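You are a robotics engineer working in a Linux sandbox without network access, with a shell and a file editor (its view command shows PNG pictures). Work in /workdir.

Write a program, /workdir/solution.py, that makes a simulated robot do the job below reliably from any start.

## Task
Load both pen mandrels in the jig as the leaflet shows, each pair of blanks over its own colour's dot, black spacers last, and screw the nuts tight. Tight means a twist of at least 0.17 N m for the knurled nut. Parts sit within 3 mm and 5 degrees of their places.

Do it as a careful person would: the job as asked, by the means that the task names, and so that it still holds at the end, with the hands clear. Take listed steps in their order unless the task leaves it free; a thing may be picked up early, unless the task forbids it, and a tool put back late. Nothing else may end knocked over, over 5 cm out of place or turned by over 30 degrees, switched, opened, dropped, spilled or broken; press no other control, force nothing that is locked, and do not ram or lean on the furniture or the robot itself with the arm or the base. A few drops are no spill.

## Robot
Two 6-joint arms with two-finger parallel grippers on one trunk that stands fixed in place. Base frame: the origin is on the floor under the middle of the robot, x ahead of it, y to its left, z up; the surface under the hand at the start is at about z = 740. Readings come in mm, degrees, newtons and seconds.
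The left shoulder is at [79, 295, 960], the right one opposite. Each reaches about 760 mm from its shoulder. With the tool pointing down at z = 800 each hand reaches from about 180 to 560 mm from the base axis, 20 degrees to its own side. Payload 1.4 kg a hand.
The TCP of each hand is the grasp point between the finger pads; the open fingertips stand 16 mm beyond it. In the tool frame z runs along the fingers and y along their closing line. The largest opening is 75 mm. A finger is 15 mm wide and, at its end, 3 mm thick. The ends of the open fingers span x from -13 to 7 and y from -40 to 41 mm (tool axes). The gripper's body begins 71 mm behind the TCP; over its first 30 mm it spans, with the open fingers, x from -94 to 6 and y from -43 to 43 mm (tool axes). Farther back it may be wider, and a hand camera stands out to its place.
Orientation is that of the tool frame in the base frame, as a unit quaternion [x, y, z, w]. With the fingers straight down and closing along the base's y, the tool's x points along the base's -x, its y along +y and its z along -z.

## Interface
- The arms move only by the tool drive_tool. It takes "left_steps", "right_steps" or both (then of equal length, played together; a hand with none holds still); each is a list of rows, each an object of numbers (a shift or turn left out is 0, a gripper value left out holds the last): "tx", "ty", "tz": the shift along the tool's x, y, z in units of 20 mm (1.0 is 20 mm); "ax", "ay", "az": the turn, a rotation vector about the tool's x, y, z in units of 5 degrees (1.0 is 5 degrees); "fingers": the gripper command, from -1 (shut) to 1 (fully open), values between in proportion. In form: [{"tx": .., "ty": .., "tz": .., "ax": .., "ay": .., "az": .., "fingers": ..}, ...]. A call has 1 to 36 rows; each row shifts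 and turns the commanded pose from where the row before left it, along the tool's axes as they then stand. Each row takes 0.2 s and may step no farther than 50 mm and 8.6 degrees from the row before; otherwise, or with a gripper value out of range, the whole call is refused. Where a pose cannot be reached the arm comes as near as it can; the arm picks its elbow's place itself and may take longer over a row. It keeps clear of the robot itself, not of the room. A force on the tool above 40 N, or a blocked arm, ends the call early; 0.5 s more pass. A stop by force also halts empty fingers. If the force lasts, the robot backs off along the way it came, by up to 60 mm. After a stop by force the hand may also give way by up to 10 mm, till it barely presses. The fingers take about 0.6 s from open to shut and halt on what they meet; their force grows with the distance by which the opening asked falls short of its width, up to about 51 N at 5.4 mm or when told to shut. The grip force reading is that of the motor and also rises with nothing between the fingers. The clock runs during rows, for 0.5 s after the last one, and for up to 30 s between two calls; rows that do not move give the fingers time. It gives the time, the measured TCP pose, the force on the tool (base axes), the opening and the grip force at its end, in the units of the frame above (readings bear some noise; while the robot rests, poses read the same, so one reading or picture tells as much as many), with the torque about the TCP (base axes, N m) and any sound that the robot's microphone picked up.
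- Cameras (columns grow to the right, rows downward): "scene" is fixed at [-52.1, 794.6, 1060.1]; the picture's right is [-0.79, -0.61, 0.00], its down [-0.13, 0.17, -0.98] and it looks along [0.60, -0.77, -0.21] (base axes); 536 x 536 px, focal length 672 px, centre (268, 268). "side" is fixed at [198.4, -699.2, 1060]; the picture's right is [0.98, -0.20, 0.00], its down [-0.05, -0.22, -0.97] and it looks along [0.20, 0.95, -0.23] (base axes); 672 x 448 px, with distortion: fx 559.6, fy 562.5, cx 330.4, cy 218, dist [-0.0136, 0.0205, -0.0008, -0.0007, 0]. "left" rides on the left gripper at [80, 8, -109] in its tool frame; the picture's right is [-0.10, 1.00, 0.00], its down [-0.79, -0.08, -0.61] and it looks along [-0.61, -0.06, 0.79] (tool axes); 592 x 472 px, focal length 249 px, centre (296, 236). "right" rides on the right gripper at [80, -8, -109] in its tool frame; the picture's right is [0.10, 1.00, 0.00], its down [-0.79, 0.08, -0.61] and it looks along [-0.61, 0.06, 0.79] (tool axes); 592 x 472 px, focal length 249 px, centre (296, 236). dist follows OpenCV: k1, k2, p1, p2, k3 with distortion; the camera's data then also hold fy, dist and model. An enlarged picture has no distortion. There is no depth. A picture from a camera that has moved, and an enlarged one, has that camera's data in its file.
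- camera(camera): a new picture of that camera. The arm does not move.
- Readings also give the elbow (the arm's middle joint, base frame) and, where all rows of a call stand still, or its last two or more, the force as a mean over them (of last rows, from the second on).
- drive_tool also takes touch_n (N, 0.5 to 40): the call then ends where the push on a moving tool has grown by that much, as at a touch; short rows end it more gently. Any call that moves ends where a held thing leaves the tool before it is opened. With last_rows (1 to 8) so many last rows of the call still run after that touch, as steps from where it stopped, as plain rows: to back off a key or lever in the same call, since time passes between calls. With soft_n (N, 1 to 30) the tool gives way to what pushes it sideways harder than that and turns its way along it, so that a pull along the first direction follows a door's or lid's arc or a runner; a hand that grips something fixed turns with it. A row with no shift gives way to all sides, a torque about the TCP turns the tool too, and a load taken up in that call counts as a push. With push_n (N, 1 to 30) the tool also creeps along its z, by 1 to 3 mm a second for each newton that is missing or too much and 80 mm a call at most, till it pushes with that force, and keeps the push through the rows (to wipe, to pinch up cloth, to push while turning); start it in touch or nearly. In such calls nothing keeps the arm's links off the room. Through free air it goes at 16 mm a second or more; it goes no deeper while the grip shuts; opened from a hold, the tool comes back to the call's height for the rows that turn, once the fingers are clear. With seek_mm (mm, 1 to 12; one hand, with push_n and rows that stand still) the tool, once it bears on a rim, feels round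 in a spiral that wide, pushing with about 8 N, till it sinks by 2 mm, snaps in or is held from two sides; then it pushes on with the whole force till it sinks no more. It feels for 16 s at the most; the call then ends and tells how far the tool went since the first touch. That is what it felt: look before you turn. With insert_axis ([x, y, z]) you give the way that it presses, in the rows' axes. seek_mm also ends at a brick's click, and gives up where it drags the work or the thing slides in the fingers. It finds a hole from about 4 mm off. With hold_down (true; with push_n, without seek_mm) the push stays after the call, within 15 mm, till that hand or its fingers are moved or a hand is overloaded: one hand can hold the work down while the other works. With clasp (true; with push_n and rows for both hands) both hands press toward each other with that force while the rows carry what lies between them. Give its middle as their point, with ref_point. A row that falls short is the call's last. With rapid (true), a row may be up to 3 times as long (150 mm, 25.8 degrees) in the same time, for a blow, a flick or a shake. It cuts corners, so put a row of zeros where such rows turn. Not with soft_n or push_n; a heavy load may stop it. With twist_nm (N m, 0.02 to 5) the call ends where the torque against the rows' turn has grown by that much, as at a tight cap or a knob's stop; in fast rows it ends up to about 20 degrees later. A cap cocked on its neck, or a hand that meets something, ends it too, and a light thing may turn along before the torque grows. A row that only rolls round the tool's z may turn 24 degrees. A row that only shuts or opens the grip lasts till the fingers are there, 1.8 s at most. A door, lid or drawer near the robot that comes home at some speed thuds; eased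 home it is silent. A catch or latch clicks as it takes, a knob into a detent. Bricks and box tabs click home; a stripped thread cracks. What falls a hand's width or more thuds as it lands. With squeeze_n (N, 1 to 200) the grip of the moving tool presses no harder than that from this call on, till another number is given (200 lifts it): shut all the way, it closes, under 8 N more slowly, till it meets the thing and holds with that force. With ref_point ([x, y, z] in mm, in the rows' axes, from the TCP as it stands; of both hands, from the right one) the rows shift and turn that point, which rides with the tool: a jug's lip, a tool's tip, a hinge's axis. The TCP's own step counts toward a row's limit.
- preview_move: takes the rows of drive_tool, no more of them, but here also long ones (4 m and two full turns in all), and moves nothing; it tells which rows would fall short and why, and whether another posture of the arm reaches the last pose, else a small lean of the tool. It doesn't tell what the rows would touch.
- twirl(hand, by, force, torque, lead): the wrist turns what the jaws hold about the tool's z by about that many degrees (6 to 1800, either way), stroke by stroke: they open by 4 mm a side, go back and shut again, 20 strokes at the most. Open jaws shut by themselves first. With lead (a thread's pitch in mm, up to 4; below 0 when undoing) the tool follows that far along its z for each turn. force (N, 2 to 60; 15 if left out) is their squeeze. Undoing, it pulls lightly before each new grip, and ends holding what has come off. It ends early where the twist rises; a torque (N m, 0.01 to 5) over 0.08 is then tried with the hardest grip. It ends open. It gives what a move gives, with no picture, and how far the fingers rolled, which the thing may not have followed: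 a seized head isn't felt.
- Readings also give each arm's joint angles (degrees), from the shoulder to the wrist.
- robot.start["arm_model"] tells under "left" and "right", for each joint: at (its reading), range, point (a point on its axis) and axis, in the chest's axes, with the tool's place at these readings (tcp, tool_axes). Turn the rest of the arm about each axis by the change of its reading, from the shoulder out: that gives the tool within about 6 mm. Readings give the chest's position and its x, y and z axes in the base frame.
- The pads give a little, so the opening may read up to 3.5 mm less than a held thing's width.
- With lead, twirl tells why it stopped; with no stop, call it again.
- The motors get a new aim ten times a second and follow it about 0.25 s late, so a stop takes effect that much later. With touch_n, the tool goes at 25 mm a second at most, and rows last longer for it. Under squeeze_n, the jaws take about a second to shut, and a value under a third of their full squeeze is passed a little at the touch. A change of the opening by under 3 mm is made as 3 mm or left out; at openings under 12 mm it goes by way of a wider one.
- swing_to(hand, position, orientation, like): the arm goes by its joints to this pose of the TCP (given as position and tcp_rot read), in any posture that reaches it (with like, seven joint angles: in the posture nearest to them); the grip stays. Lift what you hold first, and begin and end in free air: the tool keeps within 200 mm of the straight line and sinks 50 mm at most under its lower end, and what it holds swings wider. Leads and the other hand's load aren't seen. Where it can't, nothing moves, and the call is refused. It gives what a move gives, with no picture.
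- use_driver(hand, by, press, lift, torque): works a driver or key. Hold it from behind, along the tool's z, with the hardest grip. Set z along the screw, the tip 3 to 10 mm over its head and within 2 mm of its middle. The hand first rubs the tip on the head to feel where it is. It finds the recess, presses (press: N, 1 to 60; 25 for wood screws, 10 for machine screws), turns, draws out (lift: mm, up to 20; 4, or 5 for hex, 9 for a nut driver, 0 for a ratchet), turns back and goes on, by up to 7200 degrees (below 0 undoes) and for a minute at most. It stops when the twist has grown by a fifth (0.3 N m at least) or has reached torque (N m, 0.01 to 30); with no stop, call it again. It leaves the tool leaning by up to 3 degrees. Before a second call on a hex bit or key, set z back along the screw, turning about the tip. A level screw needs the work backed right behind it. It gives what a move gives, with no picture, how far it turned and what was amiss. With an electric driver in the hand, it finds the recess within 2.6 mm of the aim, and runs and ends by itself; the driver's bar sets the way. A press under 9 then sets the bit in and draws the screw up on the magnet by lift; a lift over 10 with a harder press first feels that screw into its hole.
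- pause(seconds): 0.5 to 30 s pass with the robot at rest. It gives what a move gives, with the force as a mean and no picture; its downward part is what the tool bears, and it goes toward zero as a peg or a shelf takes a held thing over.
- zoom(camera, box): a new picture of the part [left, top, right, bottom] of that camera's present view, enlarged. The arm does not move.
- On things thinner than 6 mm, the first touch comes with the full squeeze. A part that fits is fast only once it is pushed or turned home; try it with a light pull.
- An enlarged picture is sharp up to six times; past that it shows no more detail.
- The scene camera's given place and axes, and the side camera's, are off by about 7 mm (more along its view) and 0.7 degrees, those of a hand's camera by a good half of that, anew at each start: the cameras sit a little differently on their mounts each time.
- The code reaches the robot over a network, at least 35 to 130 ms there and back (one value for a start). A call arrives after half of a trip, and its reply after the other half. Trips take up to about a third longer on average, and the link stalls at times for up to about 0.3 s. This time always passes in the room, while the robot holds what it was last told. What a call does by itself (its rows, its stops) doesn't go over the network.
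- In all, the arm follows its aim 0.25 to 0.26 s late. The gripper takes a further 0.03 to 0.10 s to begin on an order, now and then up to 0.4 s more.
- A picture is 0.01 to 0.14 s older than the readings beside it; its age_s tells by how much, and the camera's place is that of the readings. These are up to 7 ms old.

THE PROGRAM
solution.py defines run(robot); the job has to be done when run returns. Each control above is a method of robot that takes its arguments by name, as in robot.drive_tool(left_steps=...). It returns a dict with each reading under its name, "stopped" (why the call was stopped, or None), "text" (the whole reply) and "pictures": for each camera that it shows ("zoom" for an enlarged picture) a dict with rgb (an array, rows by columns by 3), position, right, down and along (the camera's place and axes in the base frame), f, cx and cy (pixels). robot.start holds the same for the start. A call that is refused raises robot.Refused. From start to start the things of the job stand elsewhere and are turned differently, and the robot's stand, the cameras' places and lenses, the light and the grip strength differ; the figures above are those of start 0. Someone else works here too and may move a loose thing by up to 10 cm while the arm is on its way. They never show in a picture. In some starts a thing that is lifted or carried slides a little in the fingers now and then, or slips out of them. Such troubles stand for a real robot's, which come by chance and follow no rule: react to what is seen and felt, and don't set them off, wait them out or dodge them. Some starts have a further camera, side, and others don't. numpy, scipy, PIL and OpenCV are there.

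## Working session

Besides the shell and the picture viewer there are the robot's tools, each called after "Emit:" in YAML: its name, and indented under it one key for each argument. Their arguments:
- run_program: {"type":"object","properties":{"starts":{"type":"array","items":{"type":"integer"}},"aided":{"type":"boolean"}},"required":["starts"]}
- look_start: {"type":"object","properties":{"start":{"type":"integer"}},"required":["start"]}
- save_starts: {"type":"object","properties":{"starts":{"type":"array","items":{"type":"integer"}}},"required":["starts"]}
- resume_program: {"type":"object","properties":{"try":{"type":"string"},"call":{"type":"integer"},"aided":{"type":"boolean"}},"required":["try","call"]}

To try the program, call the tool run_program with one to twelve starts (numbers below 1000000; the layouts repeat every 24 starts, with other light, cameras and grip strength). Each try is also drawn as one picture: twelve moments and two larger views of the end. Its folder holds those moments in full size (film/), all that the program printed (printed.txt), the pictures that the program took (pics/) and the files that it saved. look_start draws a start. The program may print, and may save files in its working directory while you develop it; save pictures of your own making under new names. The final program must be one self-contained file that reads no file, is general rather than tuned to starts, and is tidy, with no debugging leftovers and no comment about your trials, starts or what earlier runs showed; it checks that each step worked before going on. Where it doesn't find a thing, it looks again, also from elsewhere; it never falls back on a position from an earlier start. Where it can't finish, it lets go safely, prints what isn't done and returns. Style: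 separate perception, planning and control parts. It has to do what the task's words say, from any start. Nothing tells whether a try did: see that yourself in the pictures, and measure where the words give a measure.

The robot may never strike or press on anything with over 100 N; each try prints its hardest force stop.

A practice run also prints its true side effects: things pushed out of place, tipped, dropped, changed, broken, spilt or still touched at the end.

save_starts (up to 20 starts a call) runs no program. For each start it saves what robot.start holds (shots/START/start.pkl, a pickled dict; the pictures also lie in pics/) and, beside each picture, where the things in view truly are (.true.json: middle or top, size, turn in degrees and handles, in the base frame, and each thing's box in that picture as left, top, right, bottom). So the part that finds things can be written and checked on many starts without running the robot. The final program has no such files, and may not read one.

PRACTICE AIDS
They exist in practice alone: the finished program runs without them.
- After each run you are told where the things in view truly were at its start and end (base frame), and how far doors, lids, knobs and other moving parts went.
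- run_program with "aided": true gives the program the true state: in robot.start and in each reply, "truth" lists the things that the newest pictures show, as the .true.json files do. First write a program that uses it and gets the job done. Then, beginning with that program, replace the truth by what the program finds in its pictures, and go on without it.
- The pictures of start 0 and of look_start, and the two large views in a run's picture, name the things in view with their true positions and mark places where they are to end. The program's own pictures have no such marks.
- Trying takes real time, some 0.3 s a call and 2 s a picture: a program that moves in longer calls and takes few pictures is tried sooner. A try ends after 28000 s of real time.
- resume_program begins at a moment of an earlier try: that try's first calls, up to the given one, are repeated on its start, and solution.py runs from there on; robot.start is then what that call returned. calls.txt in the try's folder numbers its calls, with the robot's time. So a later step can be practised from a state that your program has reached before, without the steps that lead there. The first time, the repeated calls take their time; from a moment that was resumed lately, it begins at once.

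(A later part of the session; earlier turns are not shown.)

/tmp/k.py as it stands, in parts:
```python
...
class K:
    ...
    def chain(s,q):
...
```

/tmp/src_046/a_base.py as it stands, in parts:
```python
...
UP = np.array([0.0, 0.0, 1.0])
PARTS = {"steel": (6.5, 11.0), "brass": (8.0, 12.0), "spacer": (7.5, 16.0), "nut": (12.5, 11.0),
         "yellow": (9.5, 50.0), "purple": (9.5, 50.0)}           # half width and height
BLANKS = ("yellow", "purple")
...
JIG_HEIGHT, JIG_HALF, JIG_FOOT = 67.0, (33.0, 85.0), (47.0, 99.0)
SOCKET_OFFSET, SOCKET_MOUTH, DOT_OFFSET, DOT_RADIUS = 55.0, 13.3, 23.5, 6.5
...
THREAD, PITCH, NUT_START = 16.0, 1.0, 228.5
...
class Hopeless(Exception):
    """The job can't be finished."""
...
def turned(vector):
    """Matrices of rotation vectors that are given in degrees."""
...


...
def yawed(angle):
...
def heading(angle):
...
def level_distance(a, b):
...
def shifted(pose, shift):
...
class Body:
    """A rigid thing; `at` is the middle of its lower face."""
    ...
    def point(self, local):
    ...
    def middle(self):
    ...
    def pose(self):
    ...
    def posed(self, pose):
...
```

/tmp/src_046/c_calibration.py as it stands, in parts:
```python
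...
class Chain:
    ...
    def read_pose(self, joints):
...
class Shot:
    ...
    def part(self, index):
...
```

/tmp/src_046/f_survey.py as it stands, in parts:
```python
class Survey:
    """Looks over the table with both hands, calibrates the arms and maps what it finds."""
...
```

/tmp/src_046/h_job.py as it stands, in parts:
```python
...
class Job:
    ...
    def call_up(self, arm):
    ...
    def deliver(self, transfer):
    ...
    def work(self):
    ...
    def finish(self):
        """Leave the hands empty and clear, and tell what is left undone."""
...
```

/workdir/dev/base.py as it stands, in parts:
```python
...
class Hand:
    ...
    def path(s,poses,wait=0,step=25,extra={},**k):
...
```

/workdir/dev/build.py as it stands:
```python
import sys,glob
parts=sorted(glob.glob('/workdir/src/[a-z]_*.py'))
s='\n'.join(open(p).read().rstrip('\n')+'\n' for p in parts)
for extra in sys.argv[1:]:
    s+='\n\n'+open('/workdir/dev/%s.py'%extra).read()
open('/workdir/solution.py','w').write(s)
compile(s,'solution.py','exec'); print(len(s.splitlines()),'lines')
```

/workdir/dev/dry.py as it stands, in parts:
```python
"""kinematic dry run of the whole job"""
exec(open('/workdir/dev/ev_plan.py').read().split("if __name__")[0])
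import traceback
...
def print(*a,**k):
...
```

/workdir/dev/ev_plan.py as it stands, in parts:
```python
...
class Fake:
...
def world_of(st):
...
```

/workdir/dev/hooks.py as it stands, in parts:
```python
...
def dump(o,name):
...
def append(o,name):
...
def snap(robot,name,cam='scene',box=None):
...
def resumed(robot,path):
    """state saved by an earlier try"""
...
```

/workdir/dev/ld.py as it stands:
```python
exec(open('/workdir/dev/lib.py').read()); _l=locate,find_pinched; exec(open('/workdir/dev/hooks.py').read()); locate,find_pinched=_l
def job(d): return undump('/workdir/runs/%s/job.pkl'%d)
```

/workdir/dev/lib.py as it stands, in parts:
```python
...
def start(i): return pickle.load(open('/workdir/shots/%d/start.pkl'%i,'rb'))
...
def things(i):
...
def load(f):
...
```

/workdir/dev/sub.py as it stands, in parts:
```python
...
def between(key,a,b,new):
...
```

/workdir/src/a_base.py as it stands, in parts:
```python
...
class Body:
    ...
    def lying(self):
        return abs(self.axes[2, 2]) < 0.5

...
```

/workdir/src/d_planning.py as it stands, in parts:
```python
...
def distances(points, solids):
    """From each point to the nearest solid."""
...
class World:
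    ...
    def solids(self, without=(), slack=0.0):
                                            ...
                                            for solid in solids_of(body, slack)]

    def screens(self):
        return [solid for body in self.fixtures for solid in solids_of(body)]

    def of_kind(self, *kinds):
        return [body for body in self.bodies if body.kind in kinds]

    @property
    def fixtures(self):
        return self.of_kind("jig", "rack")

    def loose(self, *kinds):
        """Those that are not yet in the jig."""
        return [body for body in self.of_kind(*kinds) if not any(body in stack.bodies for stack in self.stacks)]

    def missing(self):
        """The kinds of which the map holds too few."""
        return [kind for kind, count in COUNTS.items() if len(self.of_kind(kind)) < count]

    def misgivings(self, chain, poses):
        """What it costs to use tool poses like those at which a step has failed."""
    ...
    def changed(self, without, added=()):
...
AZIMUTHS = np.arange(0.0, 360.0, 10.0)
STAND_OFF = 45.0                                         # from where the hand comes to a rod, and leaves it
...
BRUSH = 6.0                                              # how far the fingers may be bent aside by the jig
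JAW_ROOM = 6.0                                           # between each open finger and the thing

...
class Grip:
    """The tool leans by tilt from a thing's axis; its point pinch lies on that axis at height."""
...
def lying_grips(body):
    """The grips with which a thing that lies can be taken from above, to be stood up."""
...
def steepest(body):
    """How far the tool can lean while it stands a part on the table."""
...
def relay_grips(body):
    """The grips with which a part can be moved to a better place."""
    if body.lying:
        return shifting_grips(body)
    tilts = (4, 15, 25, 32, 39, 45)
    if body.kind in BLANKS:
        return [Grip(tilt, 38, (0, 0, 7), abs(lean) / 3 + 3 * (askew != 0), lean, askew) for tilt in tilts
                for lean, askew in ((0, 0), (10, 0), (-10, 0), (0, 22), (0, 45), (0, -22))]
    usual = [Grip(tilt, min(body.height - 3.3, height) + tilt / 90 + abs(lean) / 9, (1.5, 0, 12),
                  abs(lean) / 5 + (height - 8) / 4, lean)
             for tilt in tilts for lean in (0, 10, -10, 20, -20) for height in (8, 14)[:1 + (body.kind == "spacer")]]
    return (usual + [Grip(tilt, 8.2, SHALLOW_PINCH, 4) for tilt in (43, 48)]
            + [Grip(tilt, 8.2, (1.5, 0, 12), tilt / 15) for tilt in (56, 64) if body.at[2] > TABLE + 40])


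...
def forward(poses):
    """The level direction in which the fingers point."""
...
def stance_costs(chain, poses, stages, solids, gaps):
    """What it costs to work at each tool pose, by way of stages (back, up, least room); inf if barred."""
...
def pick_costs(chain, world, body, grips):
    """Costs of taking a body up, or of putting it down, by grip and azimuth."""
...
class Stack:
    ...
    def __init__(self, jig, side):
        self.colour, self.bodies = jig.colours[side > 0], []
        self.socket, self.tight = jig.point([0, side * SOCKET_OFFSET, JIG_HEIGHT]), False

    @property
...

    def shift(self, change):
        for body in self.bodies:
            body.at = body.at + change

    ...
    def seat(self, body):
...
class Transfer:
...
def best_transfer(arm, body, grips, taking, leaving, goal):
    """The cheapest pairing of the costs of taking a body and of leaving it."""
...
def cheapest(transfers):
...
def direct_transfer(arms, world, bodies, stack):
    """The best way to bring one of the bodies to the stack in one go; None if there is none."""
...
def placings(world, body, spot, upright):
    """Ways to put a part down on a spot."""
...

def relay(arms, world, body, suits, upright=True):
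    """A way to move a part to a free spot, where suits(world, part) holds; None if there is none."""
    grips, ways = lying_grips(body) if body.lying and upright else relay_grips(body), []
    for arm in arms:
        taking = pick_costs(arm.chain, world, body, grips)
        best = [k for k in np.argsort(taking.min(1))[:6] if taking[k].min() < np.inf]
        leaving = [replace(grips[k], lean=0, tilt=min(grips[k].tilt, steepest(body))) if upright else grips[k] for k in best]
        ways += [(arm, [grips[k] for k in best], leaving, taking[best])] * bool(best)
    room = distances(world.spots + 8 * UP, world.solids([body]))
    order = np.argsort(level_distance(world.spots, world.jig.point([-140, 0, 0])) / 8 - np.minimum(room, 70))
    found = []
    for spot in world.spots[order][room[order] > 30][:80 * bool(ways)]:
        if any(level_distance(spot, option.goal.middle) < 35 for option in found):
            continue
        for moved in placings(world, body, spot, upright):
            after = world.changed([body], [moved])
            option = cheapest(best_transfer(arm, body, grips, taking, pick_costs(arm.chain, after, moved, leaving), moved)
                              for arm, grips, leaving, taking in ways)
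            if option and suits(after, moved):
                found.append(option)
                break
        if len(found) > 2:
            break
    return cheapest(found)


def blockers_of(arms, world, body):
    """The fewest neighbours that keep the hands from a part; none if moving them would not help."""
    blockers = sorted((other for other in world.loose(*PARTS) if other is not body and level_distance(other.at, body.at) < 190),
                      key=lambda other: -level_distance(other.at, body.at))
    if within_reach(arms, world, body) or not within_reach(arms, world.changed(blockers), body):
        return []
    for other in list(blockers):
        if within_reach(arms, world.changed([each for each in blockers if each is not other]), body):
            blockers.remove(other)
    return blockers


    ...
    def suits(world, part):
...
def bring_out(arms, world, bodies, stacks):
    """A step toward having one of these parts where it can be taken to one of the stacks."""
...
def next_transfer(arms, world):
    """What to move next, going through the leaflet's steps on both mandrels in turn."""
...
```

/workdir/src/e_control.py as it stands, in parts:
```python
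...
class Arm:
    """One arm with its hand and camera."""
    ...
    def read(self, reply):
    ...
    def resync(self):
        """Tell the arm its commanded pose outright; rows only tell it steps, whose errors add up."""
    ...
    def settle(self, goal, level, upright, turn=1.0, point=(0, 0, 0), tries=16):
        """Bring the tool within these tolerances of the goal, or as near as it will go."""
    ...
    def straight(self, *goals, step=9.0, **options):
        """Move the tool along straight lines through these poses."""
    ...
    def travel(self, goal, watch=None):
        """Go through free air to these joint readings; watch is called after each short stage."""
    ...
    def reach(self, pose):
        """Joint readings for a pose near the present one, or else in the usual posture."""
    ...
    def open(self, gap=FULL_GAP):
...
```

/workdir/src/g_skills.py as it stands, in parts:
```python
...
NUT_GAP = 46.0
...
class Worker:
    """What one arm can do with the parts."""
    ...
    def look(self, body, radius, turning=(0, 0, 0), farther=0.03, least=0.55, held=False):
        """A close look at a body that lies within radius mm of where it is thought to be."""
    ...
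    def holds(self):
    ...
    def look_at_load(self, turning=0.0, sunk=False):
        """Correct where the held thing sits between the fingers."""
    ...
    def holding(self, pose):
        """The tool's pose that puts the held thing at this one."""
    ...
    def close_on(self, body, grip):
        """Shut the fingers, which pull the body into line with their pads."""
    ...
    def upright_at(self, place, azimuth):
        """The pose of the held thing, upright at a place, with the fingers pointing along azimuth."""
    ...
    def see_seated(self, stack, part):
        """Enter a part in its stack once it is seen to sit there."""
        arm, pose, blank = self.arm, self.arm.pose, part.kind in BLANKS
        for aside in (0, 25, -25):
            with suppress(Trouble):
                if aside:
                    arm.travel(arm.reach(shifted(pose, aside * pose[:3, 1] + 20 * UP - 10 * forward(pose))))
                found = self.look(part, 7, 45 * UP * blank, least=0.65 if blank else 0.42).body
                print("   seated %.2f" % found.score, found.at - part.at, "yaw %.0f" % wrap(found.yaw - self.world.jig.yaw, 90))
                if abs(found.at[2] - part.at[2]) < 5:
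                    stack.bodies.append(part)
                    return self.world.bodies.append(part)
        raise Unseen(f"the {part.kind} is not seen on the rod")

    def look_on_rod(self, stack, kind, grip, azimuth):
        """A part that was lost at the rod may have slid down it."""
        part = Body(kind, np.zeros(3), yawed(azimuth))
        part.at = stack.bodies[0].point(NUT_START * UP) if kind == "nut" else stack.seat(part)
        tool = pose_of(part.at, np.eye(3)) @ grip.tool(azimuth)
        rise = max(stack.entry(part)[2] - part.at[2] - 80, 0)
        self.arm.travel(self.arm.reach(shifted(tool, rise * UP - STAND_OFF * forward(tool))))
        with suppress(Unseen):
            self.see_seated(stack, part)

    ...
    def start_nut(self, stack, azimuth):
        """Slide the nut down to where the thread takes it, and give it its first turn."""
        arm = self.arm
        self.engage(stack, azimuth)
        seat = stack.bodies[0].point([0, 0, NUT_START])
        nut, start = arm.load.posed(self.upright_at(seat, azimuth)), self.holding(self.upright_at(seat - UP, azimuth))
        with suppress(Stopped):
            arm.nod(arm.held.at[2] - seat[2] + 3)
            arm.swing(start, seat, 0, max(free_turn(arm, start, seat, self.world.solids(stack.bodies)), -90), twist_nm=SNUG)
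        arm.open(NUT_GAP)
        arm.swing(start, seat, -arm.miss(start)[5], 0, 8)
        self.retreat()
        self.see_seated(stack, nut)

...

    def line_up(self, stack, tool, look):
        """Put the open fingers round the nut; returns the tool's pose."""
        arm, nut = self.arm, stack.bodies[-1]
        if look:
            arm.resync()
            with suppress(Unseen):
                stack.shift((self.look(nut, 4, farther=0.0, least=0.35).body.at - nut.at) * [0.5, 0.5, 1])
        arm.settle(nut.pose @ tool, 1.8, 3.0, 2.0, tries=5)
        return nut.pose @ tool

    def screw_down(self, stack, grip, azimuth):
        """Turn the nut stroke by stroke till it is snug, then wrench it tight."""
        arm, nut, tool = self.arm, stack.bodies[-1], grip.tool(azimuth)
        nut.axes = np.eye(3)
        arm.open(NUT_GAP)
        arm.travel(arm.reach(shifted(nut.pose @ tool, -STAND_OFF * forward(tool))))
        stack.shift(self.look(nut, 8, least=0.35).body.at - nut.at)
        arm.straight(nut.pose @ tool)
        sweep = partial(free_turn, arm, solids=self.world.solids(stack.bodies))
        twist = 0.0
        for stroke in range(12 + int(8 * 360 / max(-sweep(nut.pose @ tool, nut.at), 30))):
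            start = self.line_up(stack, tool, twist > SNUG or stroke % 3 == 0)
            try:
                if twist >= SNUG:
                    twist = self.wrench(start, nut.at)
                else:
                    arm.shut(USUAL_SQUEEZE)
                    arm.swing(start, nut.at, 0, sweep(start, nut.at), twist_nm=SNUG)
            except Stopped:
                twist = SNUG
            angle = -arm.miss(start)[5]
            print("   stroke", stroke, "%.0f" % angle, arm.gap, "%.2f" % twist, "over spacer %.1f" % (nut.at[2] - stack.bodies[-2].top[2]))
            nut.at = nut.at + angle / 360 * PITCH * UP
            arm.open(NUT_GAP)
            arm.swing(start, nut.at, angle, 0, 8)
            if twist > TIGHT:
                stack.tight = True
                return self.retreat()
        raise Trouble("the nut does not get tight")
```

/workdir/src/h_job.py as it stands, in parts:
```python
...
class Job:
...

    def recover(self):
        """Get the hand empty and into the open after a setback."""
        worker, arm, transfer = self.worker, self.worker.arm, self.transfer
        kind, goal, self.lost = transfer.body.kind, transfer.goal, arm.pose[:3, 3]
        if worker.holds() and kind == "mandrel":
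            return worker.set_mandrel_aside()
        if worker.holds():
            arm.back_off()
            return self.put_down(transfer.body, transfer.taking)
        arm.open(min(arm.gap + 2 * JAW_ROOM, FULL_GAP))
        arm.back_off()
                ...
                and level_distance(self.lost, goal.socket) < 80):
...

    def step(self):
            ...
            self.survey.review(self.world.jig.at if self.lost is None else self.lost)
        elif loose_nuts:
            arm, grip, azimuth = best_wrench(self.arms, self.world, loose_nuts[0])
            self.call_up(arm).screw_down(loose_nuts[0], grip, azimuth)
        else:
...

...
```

```bash
cd /workdir; cat > /tmp/e.py <<'E'
import sys; sys.path.insert(0,'/workdir/dev'); from sub import *
sub('a',"return abs(self.axes[2, 2]) < 0.5","return self.axes[2, 2] < 0.5")
between('d','def relay(arms','def blockers_of','''def best_placing(world, body, ways, suits, upright):
    """The best of the ways (arm, grips as taken, grips as left, costs of taking) to a spot where suits(world, part) holds."""
    room = distances(world.spots + 8 * UP, world.solids([body]))
    order = np.argsort(level_distance(world.spots, world.jig.point([-140, 0, 0])) / 8 - np.minimum(room, 70))
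    found = []
    for spot in world.spots[order][room[order] > 30][:80 * bool(ways)]:
        if any(level_distance(spot, option.goal.middle) < 35 for option in found):
            continue
        for moved in placings(world, body, spot, upright):
            after = world.changed([body], [moved])
            option = cheapest(best_transfer(arm, body, grips, taking, pick_costs(arm.chain, after, moved, leaving), moved)
                              for arm, grips, leaving, taking in ways)
            if option and suits(after, moved):
                found.append(option)
                break
        if len(found) > 2:
            break
    return cheapest(found)


def relay(arms, world, body, suits, upright=True):
    """A way to move a part to a free spot that suits it; None if there is none."""
    grips, ways = lying_grips(body) if body.lying and upright else relay_grips(body), []
    for arm in arms:
        taking = pick_costs(arm.chain, world, body, grips)
        best = [k for k in np.argsort(taking.min(1))[:6] if taking[k].min() < np.inf]
        leaving = [replace(grips[k], lean=0, tilt=min(grips[k].tilt, steepest(body))) if upright else grips[k] for k in best]
        ways += [(arm, [grips[k] for k in best], leaving, taking[best])] * bool(best)
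    return best_placing(world, body, ways, suits, upright)


def overturning(arms, world, stack):
    """A way to take a nut off its rod and to put it down so steeply that it falls on its other face."""
    nut, grip = stack.bodies[-1], Grip(90, 5.5, (-1, 0, 11))
    poses, stages = nut.pose @ grip.tool(AZIMUTHS[None]), ((0, 0, 8), (0, NUT_LIFT, 8), (STAND_OFF, 0, 8))
    ways = [(arm, [grip], [grip], stance_costs(arm.chain, poses, stages, world.solids(stack.bodies), 50)) for arm in arms]
    return best_placing(world, Body("nut", nut.at, turned([-127, 0, 0])), ways, lambda *_: True, upright=False)


''')
sub('d',"JAW_ROOM = 6.0 ","NUT_LIFT = 35.0                                          # from the spacer to clear over the tip\nJAW_ROOM = 6.0 ")
sub('d',"        self.socket, self.tight = jig.point([0, side * SOCKET_OFFSET, JIG_HEIGHT]), False\n","        self.socket = jig.point([0, side * SOCKET_OFFSET, JIG_HEIGHT])\n        self.threaded = self.tight = False               # the state of its nut\n")
sub('g','''                if abs(found.at[2] - part.at[2]) < 5:
                    stack.bodies.append(part)
''','''                sunk = part.at[2] - found.at[2]
                if part.kind == "nut":
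                    stack.threaded = sunk < 3
                    part.at = part.at if stack.threaded else stack.seat(part)
                if abs(part.at[2] - found.at[2]) < 5:
                    stack.bodies.append(part)
''')
between('g','    def line_up(','    def screw_down','''    def come_to_nut(self, stack, tool):
        arm, nut = self.arm, stack.bodies[-1]
        arm.open(NUT_GAP)
        arm.travel(arm.reach(shifted(nut.pose @ tool, -STAND_OFF * forward(tool))))
        stack.shift(self.look(nut, 8, least=0.35).body.at - nut.at)
        arm.straight(nut.pose @ tool)

    def line_up(self, stack, tool, look=True):
        """Centre the open fingers on the nut; returns the tool's pose."""
        arm, nut = self.arm, stack.bodies[-1]
        if look:
            arm.resync()
            with suppress(Unseen):
                stack.shift((self.look(nut, 4, farther=0.0, least=0.35).body.at - nut.at) * [0.5, 0.5, 1])
        arm.settle(nut.pose @ tool, 1.8, 3.0, 2.0, tries=5)
        return nut.pose @ tool

    def take_nut_off(self, stack, grip, azimuth):
        arm, tool = self.arm, grip.tool(azimuth)
        self.come_to_nut(stack, tool)
        self.line_up(stack, tool)
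        self.close_on(stack.bodies[-1], grip)
        arm.straight(shifted(arm.pose, NUT_LIFT * UP), step=5)
        self.world.bodies.remove(stack.bodies.pop())
        self.look_at_load()

''')
sub('g','''        nut.axes = np.eye(3)
        arm.open(NUT_GAP)
        arm.travel(arm.reach(shifted(nut.pose @ tool, -STAND_OFF * forward(tool))))
        stack.shift(self.look(nut, 8, least=0.35).body.at - nut.at)
        arm.straight(nut.pose @ tool)
''','''        self.come_to_nut(stack, tool)
''')
sub('g','''        nut, start = arm.load.posed(self.upright_at(seat, azimuth)), self.holding(self.upright_at(seat - UP, azimuth))
''','''        start = self.holding(self.upright_at(seat - UP, azimuth))
''')
sub('g','self.see_seated(stack, nut)','self.see_seated(stack, Body("nut", seat))')
sub('g','part = Body(kind, np.zeros(3), yawed(azimuth))','part = Body(kind, np.zeros(3), yawed(azimuth * (kind in BLANKS)))')
sub('h','''    def recover(self):''','''    def turn_nut_over(self, stack):
        """A nut that has slid past the thread is tried the other way up."""
        transfer = overturning(self.arms, self.world, stack)
        if transfer is None:
            raise Hopeless("no hand can turn the nut over")
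        self.transfer = replace(transfer, body=transfer.goal, taking=transfer.leaving)   # it is never put back
        self.call_up(transfer.arm).take_nut_off(stack, transfer.grip, transfer.taking)
        self.deliver(self.transfer)

    def recover(self):''')
sub('h','''        elif loose_nuts:
''','''        elif loose_nuts and not loose_nuts[0].threaded:
            self.turn_nut_over(loose_nuts[0])
        elif loose_nuts:
''')
E
python3 /tmp/e.py; cat > /tmp/n3.py <<'E'
exec(open('/workdir/dev/ld.py').read())
for s in (69,70,71,72,73,74,75,76,77,78,79,80):
    J=job('046_start%d'%s); W=J.world
    for st in W.stacks:
        if len(st.bodies)<8: continue
        st.bodies[-1].axes=np.eye(3); t=time.time()
        T=overturning(J.arms,W,st)
        print(s,T and (T.arm.side,T.taking,T.leaving,T.goal.middle.round(),round(T.goal.yaw),round(T.cost,1)),'%.1fs'%(time.time()-t))
E
python3 /tmp/n3.py
```

```text
69 ('right', np.float64(40.0), np.float64(90.0), array([330.,  60., 752.]), 50, np.float64(4.8)) 0.1s
69 ('right', np.float64(40.0), np.float64(90.0), array([330.,  60., 752.]), 50, np.float64(4.5)) 0.1s
72 ('left', np.float64(340.0), np.float64(90.0), array([350., 140., 752.]), 0, np.float64(4.6)) 0.1s
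72 ('left', np.float64(330.0), np.float64(90.0), array([350., 140., 752.]), 0, np.float64(4.5)) 0.1s
73 ('right', np.float64(40.0), np.float64(90.0), array([350.,  40., 752.]), 50, np.float64(4.6)) 0.1s
73 ('right', np.float64(30.0), np.float64(90.0), array([350.,  40., 752.]), 50, np.float64(4.3)) 0.1s
74 ('left', np.float64(320.0), np.float64(90.0), array([290.,   0., 752.]), 150, np.float64(4.4)) 0.5s
74 ('left', np.float64(320.0), np.float64(90.0), array([290.,   0., 752.]), 150, np.float64(4.2)) 0.5s
75 ('right', np.float64(30.0), np.float64(90.0), array([350., -40., 752.]), 50, np.float64(4.4)) 0.1s
76 ('right', np.float64(350.0), np.float64(90.0), array([ 310., -280.,  752.]), 0, np.float64(4.5)) 0.1s
76 ('right', np.float64(10.0), np.float64(90.0), array([ 310., -280.,  752.]), 0, np.float64(6.4)) 0.1s
77 ('right', np.float64(30.0), np.float64(90.0), array([350., -20., 752.]), 50, np.float64(4.3)) 0.1s
77 ('right', np.float64(20.0), np.float64(90.0), array([350., -20., 752.]), 50, np.float64(4.3)) 0.1s
78 ('right', np.float64(40.0), np.float64(90.0), array([330., -40., 752.]), 50, np.float64(4.5)) 0.1s
78 ('right', np.float64(20.0), np.float64(90.0), array([330., -40., 752.]), 50, np.float64(4.4)) 0.1s
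79 ('right', np.float64(40.0), np.float64(90.0), array([290., -60., 752.]), -150, np.float64(4.6)) 0.4s
79 ('right', np.float64(30.0), np.float64(90.0), array([290., -60., 752.]), -150, np.float64(4.8)) 0.4s
80 ('right', np.float64(40.0), np.float64(90.0), array([350.,  20., 752.]), 50, np.float64(5.2)) 0.1s
80 ('right', np.float64(40.0), np.float64(90.0), array([350.,  20., 752.]), 50, np.float64(4.4)) 0.1s
```

```bash
cd /workdir; cat > /tmp/e.py <<'E'
import sys; sys.path.insert(0,'/workdir/dev'); from sub import *
sub('g','''                sunk = part.at[2] - found.at[2]
                if part.kind == "nut":
                    stack.threaded = sunk < 3
                    part.at = part.at if stack.threaded else stack.seat(part)
''','''                if part.kind == "nut":
                    stack.threaded = found.at[2] > stack.thread_start[2] - 3
                    part.at = stack.thread_start if stack.threaded else stack.seat(part)
''')
sub('g','''stack.bodies[0].point(NUT_START * UP) if kind == "nut"''','''stack.thread_start if kind == "nut"''')
sub('g','''        seat = stack.bodies[0].point([0, 0, NUT_START])
''','''        seat = stack.thread_start
''')
sub('d','''    def shift(self, change):''','''    @property
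    def thread_start(self):
        """Where a nut rests before it is turned."""
        return self.bodies[0].point(NUT_START * UP)

    def shift(self, change):''')
E
python3 /tmp/e.py; cat > dev/x_cont.py <<'E'
def cont(robot,path,before=None):
    robot,J=resumed(robot,path+'/job.pkl'); W=J.world; t=time.time()
    for a in J.arms:
        a.robot=robot; a.read(robot.start); a.aim=a.joints; a.command=a.chain.read_pose(a.joints); a.load=None
    for s in W.stacks: s.threaded=getattr(s,'threaded',s.tight)
    J.worker=None; Survey.run=lambda s:None
    try:
        if before: before(J)
        J.work(); print('Both done')
    except (Hopeless,Trouble) as e: print('The job is not done',e)
    except Exception: print(traceback.format_exc()[-900:])
    J.finish(); snap(robot,'end'); dump(J,'job.pkl'); dump([l for l in LOG if l[0]!='see'],'log.pkl')
    print('calls',robot.n,'setbacks',SETB[0],'t %.0f'%robot.t,'real %.0f'%(time.time()-t),[len(s.bodies) for s in W.stacks],[s.tight for s in W.stacks])
E
cat > dev/x_b2.py <<'E'
def first(J):
    stack=[s for s in J.world.stacks if not s.tight][0]
    Worker(J.arms[0],J.world).see_seated(stack,Body('nut',stack.thread_start))
_pd=Worker.put_down
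def pd(s,*a):
    r=_pd(s,*a); snap(s.arm.robot,'putdown',s.arm.side); print('   truth',[(t['centre'],t['tilt']) for t in s.arm.robot.truth or () if 'nut' in t['name']]); return r
Worker.put_down=pd
def run(robot): cont(robot,'046_start75',first)
E
python3 dev/build.py hooks x_full x_cont x_b2
```

```text
3319 lines
```

Emit:
resume_program:
  try: "046_start75"
  call: 1131
  aided: true

```text
start 75: the program ran to its end; ended at 2397 s after 183 calls; force stops 0; side effects: none; picture: runs/049_start75/film.png
truly, at the start (base frame, mm): pen mandrel middle [486.0, 200.0, 871.0], turned -90.0 degrees; steel bushing middle [608.0, -274.0, 745.0], turned 39.0 degrees; purple pen blank middle [623.0, 215.0, 765.0], turned -19.0 degrees; brass bushing middle [594.0, 17.0, 746.0], turned -144.0 degrees; purple pen blank middle [522.0, 104.0, 765.0], turned -113.0 degrees; steel bushing middle [398.0, -51.0, 745.0], turned 32.0 degrees; black spacer middle [369.0, -306.0, 748.0], turned -65.0 degrees; pen mandrel middle [554.0, 200.0, 871.0], turned -90.0 degrees; steel bushing middle [634.0, 51.0, 745.0], turned -38.0 degrees; yellow pen blank middle [390.0, -99.0, 765.0], turned 171.0 degrees; brass bushing middle [276.0, -91.0, 746.0], turned -77.0 degrees; yellow pen blank middle [316.0, 188.0, 765.0], turned 6.0 degrees; steel bushing middle [441.0, -264.0, 745.0], turned 129.0 degrees; black spacer middle [569.0, -230.0, 748.0], turned 178.0 degrees; knurled nut middle [306.0, -233.0, 745.0], turned 23.0 degrees; knurled nut middle [422.0, -214.0, 745.0], turned 133.0 degrees
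truly, at the end (base frame, mm): pen mandrel middle [490.0, 5.0, 871.0], turned -93.0 degrees; steel bushing middle [490.0, -105.0, 952.0], turned 40.0 degrees; purple pen blank middle [490.0, 5.0, 922.0], turned -6.0 degrees; brass bushing middle [490.0, -105.0, 891.0], turned -179.0 degrees; purple pen blank middle [490.0, 5.0, 860.0], turned -98.0 degrees; steel bushing middle [490.0, 5.0, 829.0], turned 44.0 degrees; black spacer middle [490.0, 5.0, 966.0], turned -42.0 degrees; pen mandrel middle [490.0, -105.0, 871.0], turned -154.0 degrees; steel bushing middle [490.0, 5.0, 952.0], turned -105.0 degrees; yellow pen blank middle [490.0, -105.0, 860.0], turned 171.0 degrees; brass bushing middle [490.0, 5.0, 891.0], turned -57.0 degrees; yellow pen blank middle [490.0, -105.0, 922.0], turned -99.0 degrees; steel bushing middle [490.0, -105.0, 829.0], turned 132.0 degrees; black spacer middle [490.0, -105.0, 966.0], turned -173.0 degrees; knurled nut middle [490.0, 5.0, 979.0], turned -120.0 degrees; knurled nut middle [490.0, -105.0, 979.0], turned 134.0 degrees
Both done
calls 183 setbacks 0 t 2397 real 280 [8, 8] [True, True]
```

```bash
cd /workdir; cut -c1-200 runs/049_start75/detail.txt
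```

```text
   seated 0.62 [ 0.06 -0.46 -5.61] yaw -0
   load [0.2 0.5 0.5] [ 0. -0.  0.] 0.70
   load [-0.2 -0.2 -1.7] [ 0.1  0.  -0.1] 0.68
   truth [([335.0, -34.0, 745.0], 0), ([490.0, -105.0, 979.0], 0)]
   review 2 [('nut', array([342., -31., 746.]), False, 0, 0.83)] []
  > nut [342. -31.] l tilt 45 lean 0.0 askew 0.0 az 310.0 0.0 cost 6.2 purple call 32 see 15 t 1996
   pick [-0.2  -0.71  1.18]
   load [-0.  -0.4  0.6] [-0. -0.  0.] 0.69
   load [ 0.1 -0.2 -0. ] [ 0.  0. -0.] 0.66
   engage -0.4 [-0.03 -0.47 -9.28] [ 1.5  0.2 -0.8]
   seated 0.74 [1.86 1.27 0.23] yaw -0
  > screw l 60 30.0 call 70 see 24 t 2066
   stroke 0 -132 24.2 0.00 over spacer 5.0
   stroke 1 -132 24.2 0.00 over spacer 4.6
   stroke 2 -132 23.9 0.00 over spacer 4.3
   stroke 3 -132 22.8 0.00 over spacer 3.9
   stroke 4 -132 22.8 0.00 over spacer 3.5
   stroke 5 -132 22.8 0.00 over spacer 3.2
   stroke 6 -132 22.8 0.00 over spacer 2.8
   stroke 7 -132 22.7 0.00 over spacer 2.4
   stroke 8 -132 22.8 0.00 over spacer 2.1
   stroke 9 -132 22.8 0.00 over spacer 1.7
   stroke 10 -132 22.8 0.00 over spacer 1.3
   stroke 11 -132 22.8 0.00 over spacer 1.0
   stroke 12 -132 22.8 0.00 over spacer 0.6
   stroke 13 -132 22.7 0.00 over spacer 0.2
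   stroke 14 -132 22.7 0.00 over spacer -0.1
   stroke 15 -98 22.8 0.13 over spacer -0.5
   wrench idle 0.07 [0.   0.07 0.08 0.07 0.11 0.1  0.14 0.14 0.25 0.19 0.21 0.2  0.19 0.2  0.28 0.28 0.27 0.31] [22.5 22.5 22.5 22.5 22.5 22.4 22.4 22.4 22.4 22.4 22.4 22.4 22.4 22.4 22.4 22.4 22.4]
   stroke 16 -39 22.4 0.31 over spacer -0.8
Both done
calls 183 setbacks 0 t 2397 real 280 [8, 8] [True, True]
```

```bash
cd /workdir; grep -B3 -A1 -E 'Trying|^   !' runs/046_start71/detail.txt | cut -c1-200; tail -n 12 runs/046_start71/detail.txt | cut -c1-200; cat > /tmp/n4.py <<'E'
exec(open('/workdir/dev/ld.py').read())
J=job('046_start71'); W=J.world
for b in W.bodies: print(b.kind,b.at.round(),round(b.yaw),b.lying, any(b in s.bodies for s in W.stacks))
print([ (c[0][:3,3].round(),c[2]) for c in W.clutter])
b=[b for b in W.loose('yellow')]
b=max(b,key=lambda b:b.at[0])
for a in J.arms:
  for tilt in (39,45,48,52,57,62,68):
    row=[]
    for askew in (0,-22,22,45):
      for h in (38,42):
        g=[Grip(tilt,h,(0,0,7),0,0,askew)]
        c=pick_costs(a.chain,W,b,g); c0=pick_costs(a.chain,W.changed([x for x in W.bodies if x is not b]),b,g)
        row.append('%5.1f/%5.1f'%(c.min(),c0.min()))
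    print(a.side,tilt,*row)
E
python3 /tmp/n4.py
```

```text
   seated 0.95 [ 0.67 -2.73  1.76] yaw -5
  > brass [391.  70.] l tilt 45 lean 0.0 askew 0.0 az 320.0 340.0 cost 5.0 purple call 462 see 119 t 730
   pick [ 0.51 -0.54  1.93]
   !1 take take take close_on call 477 see 122 gap [0.0, 27.2]
Setback: the fingers did not close on the brass as they should.
--
   apart 0.4
   lowered 92 of 94 [-0.9  0.6 -2. ]
   seated 0.96 [ 0.19 -0.92  0.83] yaw 0
   !2  call 596 see 163 gap [32.6, 30.1]
The job is not done: no hand can get at the next part.
   pick [-0.83  0.51 -2.8 ]
   load [ 0.6 -0.9  0. ] [-0.8 -1.  -0. ] 0.96
   load [0.  0.  0.1] [ 0.1  0.7 -0.1] 0.95
   engage -0.4 [ 1.21 -0.25 -8.9 ] [ 0.9 -0.6]
   apart 0.4
   lowered 92 of 94 [-0.9  0.6 -2. ]
   seated 0.96 [ 0.19 -0.92  0.83] yaw 0
   !2  call 596 see 163 gap [32.6, 30.1]
The job is not done: no hand can get at the next part.
The purple side still lacks: steel, spacer, nut.
The yellow side still lacks: blank, steel, spacer, nut.
calls 601 setbacks 2 t 961 real 532 [5, 4] [False, False]
jig [541.  48. 740.] 0 False False
rack [575. 299. 740.] 2 False False
spacer [465. -78. 740.] 0 False False
nut [ 547. -234.  740.] 0 False False
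nut [350. -21. 740.] 0 False False
steel [ 516. -116.  740.] 0 False False
spacer [612. -66. 740.] 0 False False
steel [ 664. -195.  740.] 0 False False
yellow [732. 325. 740.] 52 False False
mandrel [541. 104. 750.] 0 False True
mandrel [541.  -8. 750.] 0 False True
steel [541. 104. 823.] 10 False True
steel [541.  -8. 824.] 0 False True
purple [541. 104. 834.] 90 False True
yellow [541.  -8. 835.] 90 False True
brass [541. 104. 884.] 40 False True
brass [541.  -8. 885.] -11 False True
purple [541. 104. 896.] 90 False True
[(array([ 482., -600.,  778.]), np.float32(102.30079)), (array([ 498., -604.,  778.]), np.float32(100.0)), (array([ 518., -608.,  778.]), np.float32(96.0)), (array([466., 468., 778.]), np.float32(92.71319)), (array([ 538., -612.,  778.]), np.float32(92.0)), (array([ 466., -568.,  778.]), np.float32(81.51319)), (array([ 562., -620.,  778.]), np.float32(81.51319)), (array([438., 476., 778.]), np.float32(78.32559)), (array([482., 500., 778.]), np.float32(71.937996)), (array([ 586., -632.,  778.]), np.float32(68.762794)), (array([ 446., -644.,  778.]), np.float32(60.0)), (array([ 426., -588.,  778.]), np.float32(59.199997)), (array([ 446., -528.,  778.]), np.float32(52.0)), (array([ 610., -652.,  778.]), np.float32(52.0))]
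left 39   inf/  inf   inf/  inf   inf/  inf   inf/  inf   inf/  inf   inf/  inf   inf/  inf   inf/  inf
left 45   inf/  inf   inf/  inf   inf/  inf   inf/  inf   inf/  inf   inf/  inf   inf/ 13.0   inf/ 13.1
left 48   inf/  inf   inf/  inf   inf/  inf   inf/  inf  11.9/ 11.9  11.9/ 11.9   inf/ 10.0   inf/ 10.0
left 52   inf/  inf   inf/  inf  12.9/ 12.1  12.8/ 12.1   7.8/  7.8   7.8/  7.8   inf/  6.4   inf/  6.4
left 57  13.7/ 13.7  13.6/ 13.6   8.9/  7.6   8.9/  7.5   5.7/  5.7   5.6/  5.6   inf/  5.4   inf/  5.3
left 62   inf/  inf  12.5/ 12.5   inf/  inf   inf/  8.4   inf/  inf   7.9/  7.9   inf/  inf   inf/  7.7
left 68   inf/  inf   inf/  inf   inf/  inf   inf/  inf   inf/  inf   inf/  inf   inf/  inf   inf/  inf
right 39   inf/  inf   inf/  inf   inf/  inf   inf/  inf   inf/  inf   inf/  inf   inf/  inf   inf/  inf
right 45   inf/  inf   inf/  inf   inf/  inf   inf/  inf   inf/  inf   inf/  inf   inf/  inf   inf/  inf
right 48   inf/  inf   inf/  inf   inf/  inf   inf/  inf   inf/  inf   inf/  inf   inf/  inf   inf/  inf
right 52   inf/  inf   inf/  inf   inf/  inf   inf/  inf   inf/  inf   inf/  inf   inf/  inf   inf/  inf
right 57   inf/  inf   inf/  inf   inf/  inf   inf/  inf   inf/  inf   inf/  inf   inf/  inf   inf/  inf
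right 62   inf/  inf   inf/  inf   inf/  inf   inf/  inf   inf/  inf   inf/  inf   inf/  inf   inf/  inf
right 68   inf/  inf   inf/  inf   inf/  inf   inf/  inf   inf/  inf   inf/  inf   inf/  inf   inf/  inf
```

```bash
cd /workdir; cat dev/ev_plan.py; echo ----; cat dev/ev_cases.py; echo ---; cat dev/ev_floor.py; grep -n "truly, at the start" -r runs/046_start71/printed.txt | head -2 | cut -c1-100; python3 - <<'E'
exec(open('/workdir/dev/ld.py').read())
print([(t['name'],t['centre']) for t in things(71%24) if 'yellow' in t['name']])
E
```

```text
exec(open('/workdir/dev/lib.py').read())
class Fake:
    def __init__(s,st): s.start=st
def world_of(st):
    W=World(); T=things(st); M=[t for t in T if 'mandrel' in t['name']]; ax=yawed(M[0]['yaw']+90.); c=np.mean([t['centre'] for t in M],0)*[1,1,0]+740*UP
    W.clutter=[column(c+[-110,215,0],110)]
    W.jig=Body('jig',c+ax@[-30,-250,0],ax,colours=('yellow','purple')); W.bodies=[W.jig,Body('rack',c,ax)]
    for t in T:
        k=kind_of(t['name']); W.bodies.append(Body(k,np.r_[t['centre'][:2],751 if k=='mandrel' else 740.],ax if k=='mandrel' else yawed(float(t['yaw']))))
    W.stacks=[Stack(W.jig,s) for s in (1,-1)]; W.mark_spots()
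    return W
if __name__=='__main__':
  for st in map(int,sys.argv[1:]) if sys.argv[1:] else range(24):
    W=world_of(st); R=Fake(start(st)); arms=[Arm(R,h,W) for h in ('left','right')]; out=[]; t=time.time()
    for n in range(30):
        if all(s.needs is None for s in W.stacks): break
        T=next_transfer(arms,W)
        if not T: out.append('STUCK '+str([s.needs for s in W.stacks])+str([b.at[:2].round() for s in W.stacks for b in W.loose(s.needs)])); break
        b=T.body; o='%s%s%d%s%s:%.0f'%(b.kind[:2],T.arm.side[0].upper(),T.grip.tilt,'l%d'%T.grip.lean*bool(T.grip.lean),'a%d'%T.grip.askew*bool(T.grip.askew),T.cost)
        if isinstance(T.goal,Body): out.append('[%s>%d,%d]'%(o,*T.goal.at[:2])); W.bodies.remove(b); W.bodies.append(T.goal)
        else: out.append(o+('*' if b.kind in BLANKS and T.leaving%90 else '')); b.at=T.goal.seat(b); b.axes=W.jig.axes; T.goal.bodies.append(b)
    print(st,' '.join(out),'%.0fs'%(time.time()-t))
----
"""collect all route problems of the dry run (a failed route is skipped by teleporting)"""
exec(open('/workdir/dev/dry.py').read().split("\nif __name__")[0])
C=[]; _route=route
def route(chain,a,b,solids,gap,load=None):
    C.append((ST,chain.points[0,1]>0,a,b,solids,gap,load and dict(kind=load.kind,at=load.at,axes=load.axes),traceback.extract_stack()[-3].name)); return [a,b]
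for ST in range(24):
    RNG=np.random.default_rng(ST); J=Job(Fake(start(ST))); W=world_of(ST); J.world.__dict__.update(W.__dict__); J.MOST_SETBACKS=3
    try: J.work(); J.finish()
    except Hopeless as e: print('FAILED',ST,e)
pickle.dump(C,open('/workdir/dev/routes.pkl','wb')); print(len(C))
---
exec(open('/workdir/dev/lib.py').read()); exec(open('/workdir/dev/hooks.py').read())
for n,d in enumerate(sys.argv[1:]):
    S=undump(d+'/survey.pkl'); cells=np.stack(np.meshgrid(np.arange(850,150,-3.),np.arange(750,-750,-3.),[TABLE],indexing='ij'),-1)[:,:,0]
    cols=[];ok=[]
    for s in S.shots:
        v=s.view; px=v.project(cells); sh=v.shows(cells)&(px[...,1]<v.size[1]*.8)&(level_distance(cells,v.eye)<2.5*(v.eye[2]-TABLE)); c=sample(v.edges.colour,px)-table_colour(v); v.forget(); cols.append(np.where(sh[...,None],c,np.nan))
    cols=np.array(cols); import warnings; warnings.simplefilter('ignore')
    med=np.nan_to_num(np.nanmedian(cols,0),nan=-3); l,y,p=tint(cols); bare=(l>-.55)&(np.abs(y)<.17)&(np.abs(p)<.08); cnt=(~np.isnan(l)).sum(0)
    a=np.clip(np.exp(med)*170,0,255).astype(np.uint8); b=np.dstack([255*((cnt>0)&(bare.sum(0)==0)),200*bare.sum(0)/np.maximum(cnt,1),np.minimum(cnt,4)*30]).astype(np.uint8)
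    Image.fromarray(np.vstack([a,b])).save('/tmp/f%02d.png'%n)
[('yellow pen blank', [445.0, 243.0, 765.0]), ('yellow pen blank', [730.0, 327.0, 765.0])]
```

```bash
cd /workdir; cat > /tmp/e.py <<'E'
import sys; sys.path.insert(0,'/workdir/dev'); from sub import *
sub('d','''        return [Grip(tilt, 38, (0, 0, 7), abs(lean) / 3 + 3 * (askew != 0), lean, askew) for tilt in tilts
''','''        return [Grip(tilt, 38, (0, 0, 7), abs(lean) / 3 + 3 * (askew != 0), lean, askew) for tilt in (*tilts, 52, 57)
''')
E
python3 /tmp/e.py; cat > dev/ev_moved.py <<'E'
exec(open('/workdir/dev/ev_plan.py').read().split("if __name__")[0])
for st in map(int,sys.argv[1:]):
    W=world_of(st); R=Fake(start(st)); arms=[Arm(R,h,W) for h in ('left','right')]; rng=np.random.default_rng(st); bad=[]; n=0; t=time.time()
    for _ in range(30):
        if all(s.needs is None for s in W.stacks): break
        T=next_transfer(arms,W); b=T.body
        if b.kind in PARTS and not isinstance(T.goal,Body):
            for k in range(3):
                at=b.at+rng.uniform(40,100)*heading(rng.uniform(0,360))
                if distances(at[None]+4*UP,W.solids([b]))[0]<22 or at[0]<215: continue
                m=Body(b.kind,at,yawed(rng.uniform(0,90))); W2=W.changed([b],[m]); n+=1
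                if not (direct_transfer(arms,W2,[m],T.goal) or bring_out(arms,W2,[m],[T.goal])):
                    bad.append((b.kind,at[:2].round().tolist(),int(min(level_distance(at,a.chain.points[0]) for a in arms)),int(distances(at[None]+4*UP,W.screens())[0])))
        if isinstance(T.goal,Body): W.bodies.remove(b); W.bodies.append(T.goal)
        else: b.at=T.goal.seat(b); b.axes=W.jig.axes; T.goal.bodies.append(b)
    print(st,W.jig.at[:2].round(),n,bad,'%.0fs'%(time.time()-t),flush=True)
E
(timeout 560 python3 dev/ev_moved.py 0 1 2 3 4 5 6 7 8 9 10 11 > /tmp/m1.txt 2>&1 & timeout 560 python3 dev/ev_moved.py 12 13 14 15 16 17 18 19 20 21 22 23 > /tmp/m2.txt 2>&1; wait); cat /tmp/m1.txt /tmp/m2.txt
```

```text
0 [490. 100.] 31 [] 16s
1 [490.   0.] 29 [] 15s
2 [440.   0.] 29 [] 14s
3 [490. -50.] 34 [] 15s
4 [ 453. -382.] 30 [] 14s
5 [490. -50.] 31 [] 14s
6 [490. -50.] 26 [] 16s
7 [440. -50.] 32 [] 14s
8 [490.  50.] 32 [] 21s
9 [490. -50.] 34 [] 22s
10 [540.  50.] 34 [] 16s
11 [440.   0.] 29 [] 13s
12 [440.  50.] 33 [] 18s
13 [440.  50.] 27 [] 16s
14 [540.  50.] 26 [] 22s
15 [440.   0.] 28 [] 12s
16 [540. 100.] 31 [('purple', [623.0, 53.0], 614, 36)] 13s
17 [440.  50.] 32 [] 12s
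18 [440.   0.] 33 [] 13s
19 [540.   0.] 34 [] 19s
20 [490. -50.] 28 [] 13s
21 [440.  50.] 28 [] 16s
22 [440.  50.] 26 [] 15s
23 [540.  50.] 32 [('purple', [753.0, 113.0], 717, 120)] 19s
```

```bash
cd /workdir; cat > dev/x_b2.py <<'E'
def run(robot):
    step=Job.step; n=[0]
    def st(s):
        n[0]+=1
        if n[0]>2: raise Hopeless('enough')
        step(s)
    Job.step=st
    cont(robot,'046_start71')
E
python3 dev/build.py hooks x_full x_cont x_b2
```

```text
3319 lines
```

Emit:
resume_program:
  try: "046_start71"
  call: 596

```text
start 71: the program ran to its end; ended at 1129 s after 109 calls; force stops 0; side effects: none; picture: runs/050_start71/film.png
truly, at the start (base frame, mm): pen mandrel middle [536.0, 300.0, 871.0], turned -90.0 degrees; steel bushing middle [663.0, -193.0, 745.0], turned -109.0 degrees; purple pen blank middle [561.0, 207.0, 765.0], turned 54.0 degrees; brass bushing middle [389.0, 72.0, 746.0], turned 102.0 degrees; purple pen blank middle [689.0, 116.0, 765.0], turned 57.0 degrees; steel bushing middle [637.0, 99.0, 745.0], turned -63.0 degrees; black spacer middle [464.0, -76.0, 748.0], turned -164.0 degrees; pen mandrel middle [604.0, 300.0, 871.0], turned -90.0 degrees; steel bushing middle [370.0, -109.0, 745.0], turned -176.0 degrees; yellow pen blank middle [445.0, 243.0, 765.0], turned 129.0 degrees; brass bushing middle [423.0, 103.0, 746.0], turned -171.0 degrees; yellow pen blank middle [730.0, 327.0, 765.0], turned 57.0 degrees; steel bushing middle [515.0, -114.0, 745.0], turned -80.0 degrees; black spacer middle [611.0, -63.0, 748.0], turned 12.0 degrees; knurled nut middle [546.0, -232.0, 745.0], turned 117.0 degrees; knurled nut middle [349.0, -19.0, 745.0], turned -94.0 degrees
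truly, at the end (base frame, mm): pen mandrel middle [540.0, 105.0, 871.0], turned -92.0 degrees; steel bushing middle [663.0, -193.0, 745.0], turned -109.0 degrees; purple pen blank middle [540.0, 105.0, 860.0], turned 90.0 degrees; brass bushing middle [540.0, 105.0, 891.0], turned 151.0 degrees; purple pen blank middle [540.0, 105.0, 922.0], turned 90.0 degrees; steel bushing middle [540.0, 105.0, 829.0], turned -39.0 degrees; black spacer middle [464.0, -76.0, 748.0], turned -164.0 degrees; pen mandrel middle [540.0, -5.0, 871.0], turned -149.0 degrees; steel bushing middle [540.0, -5.0, 829.0], turned -156.0 degrees; yellow pen blank middle [540.0, -5.0, 860.0], turned -180.0 degrees; brass bushing middle [540.0, -5.0, 891.0], turned -176.0 degrees; yellow pen blank middle [540.0, -5.0, 922.0], turned 0.0 degrees; steel bushing middle [515.0, -114.0, 745.0], turned -80.0 degrees; black spacer middle [611.0, -63.0, 748.0], turned 12.0 degrees; knurled nut middle [546.0, -232.0, 745.0], turned 117.0 degrees; knurled nut middle [349.0, -19.0, 745.0], turned -94.0 degrees
The job is not done enough
calls 109 setbacks 0 t 1128 real 85 [5, 5] [False, False]
```

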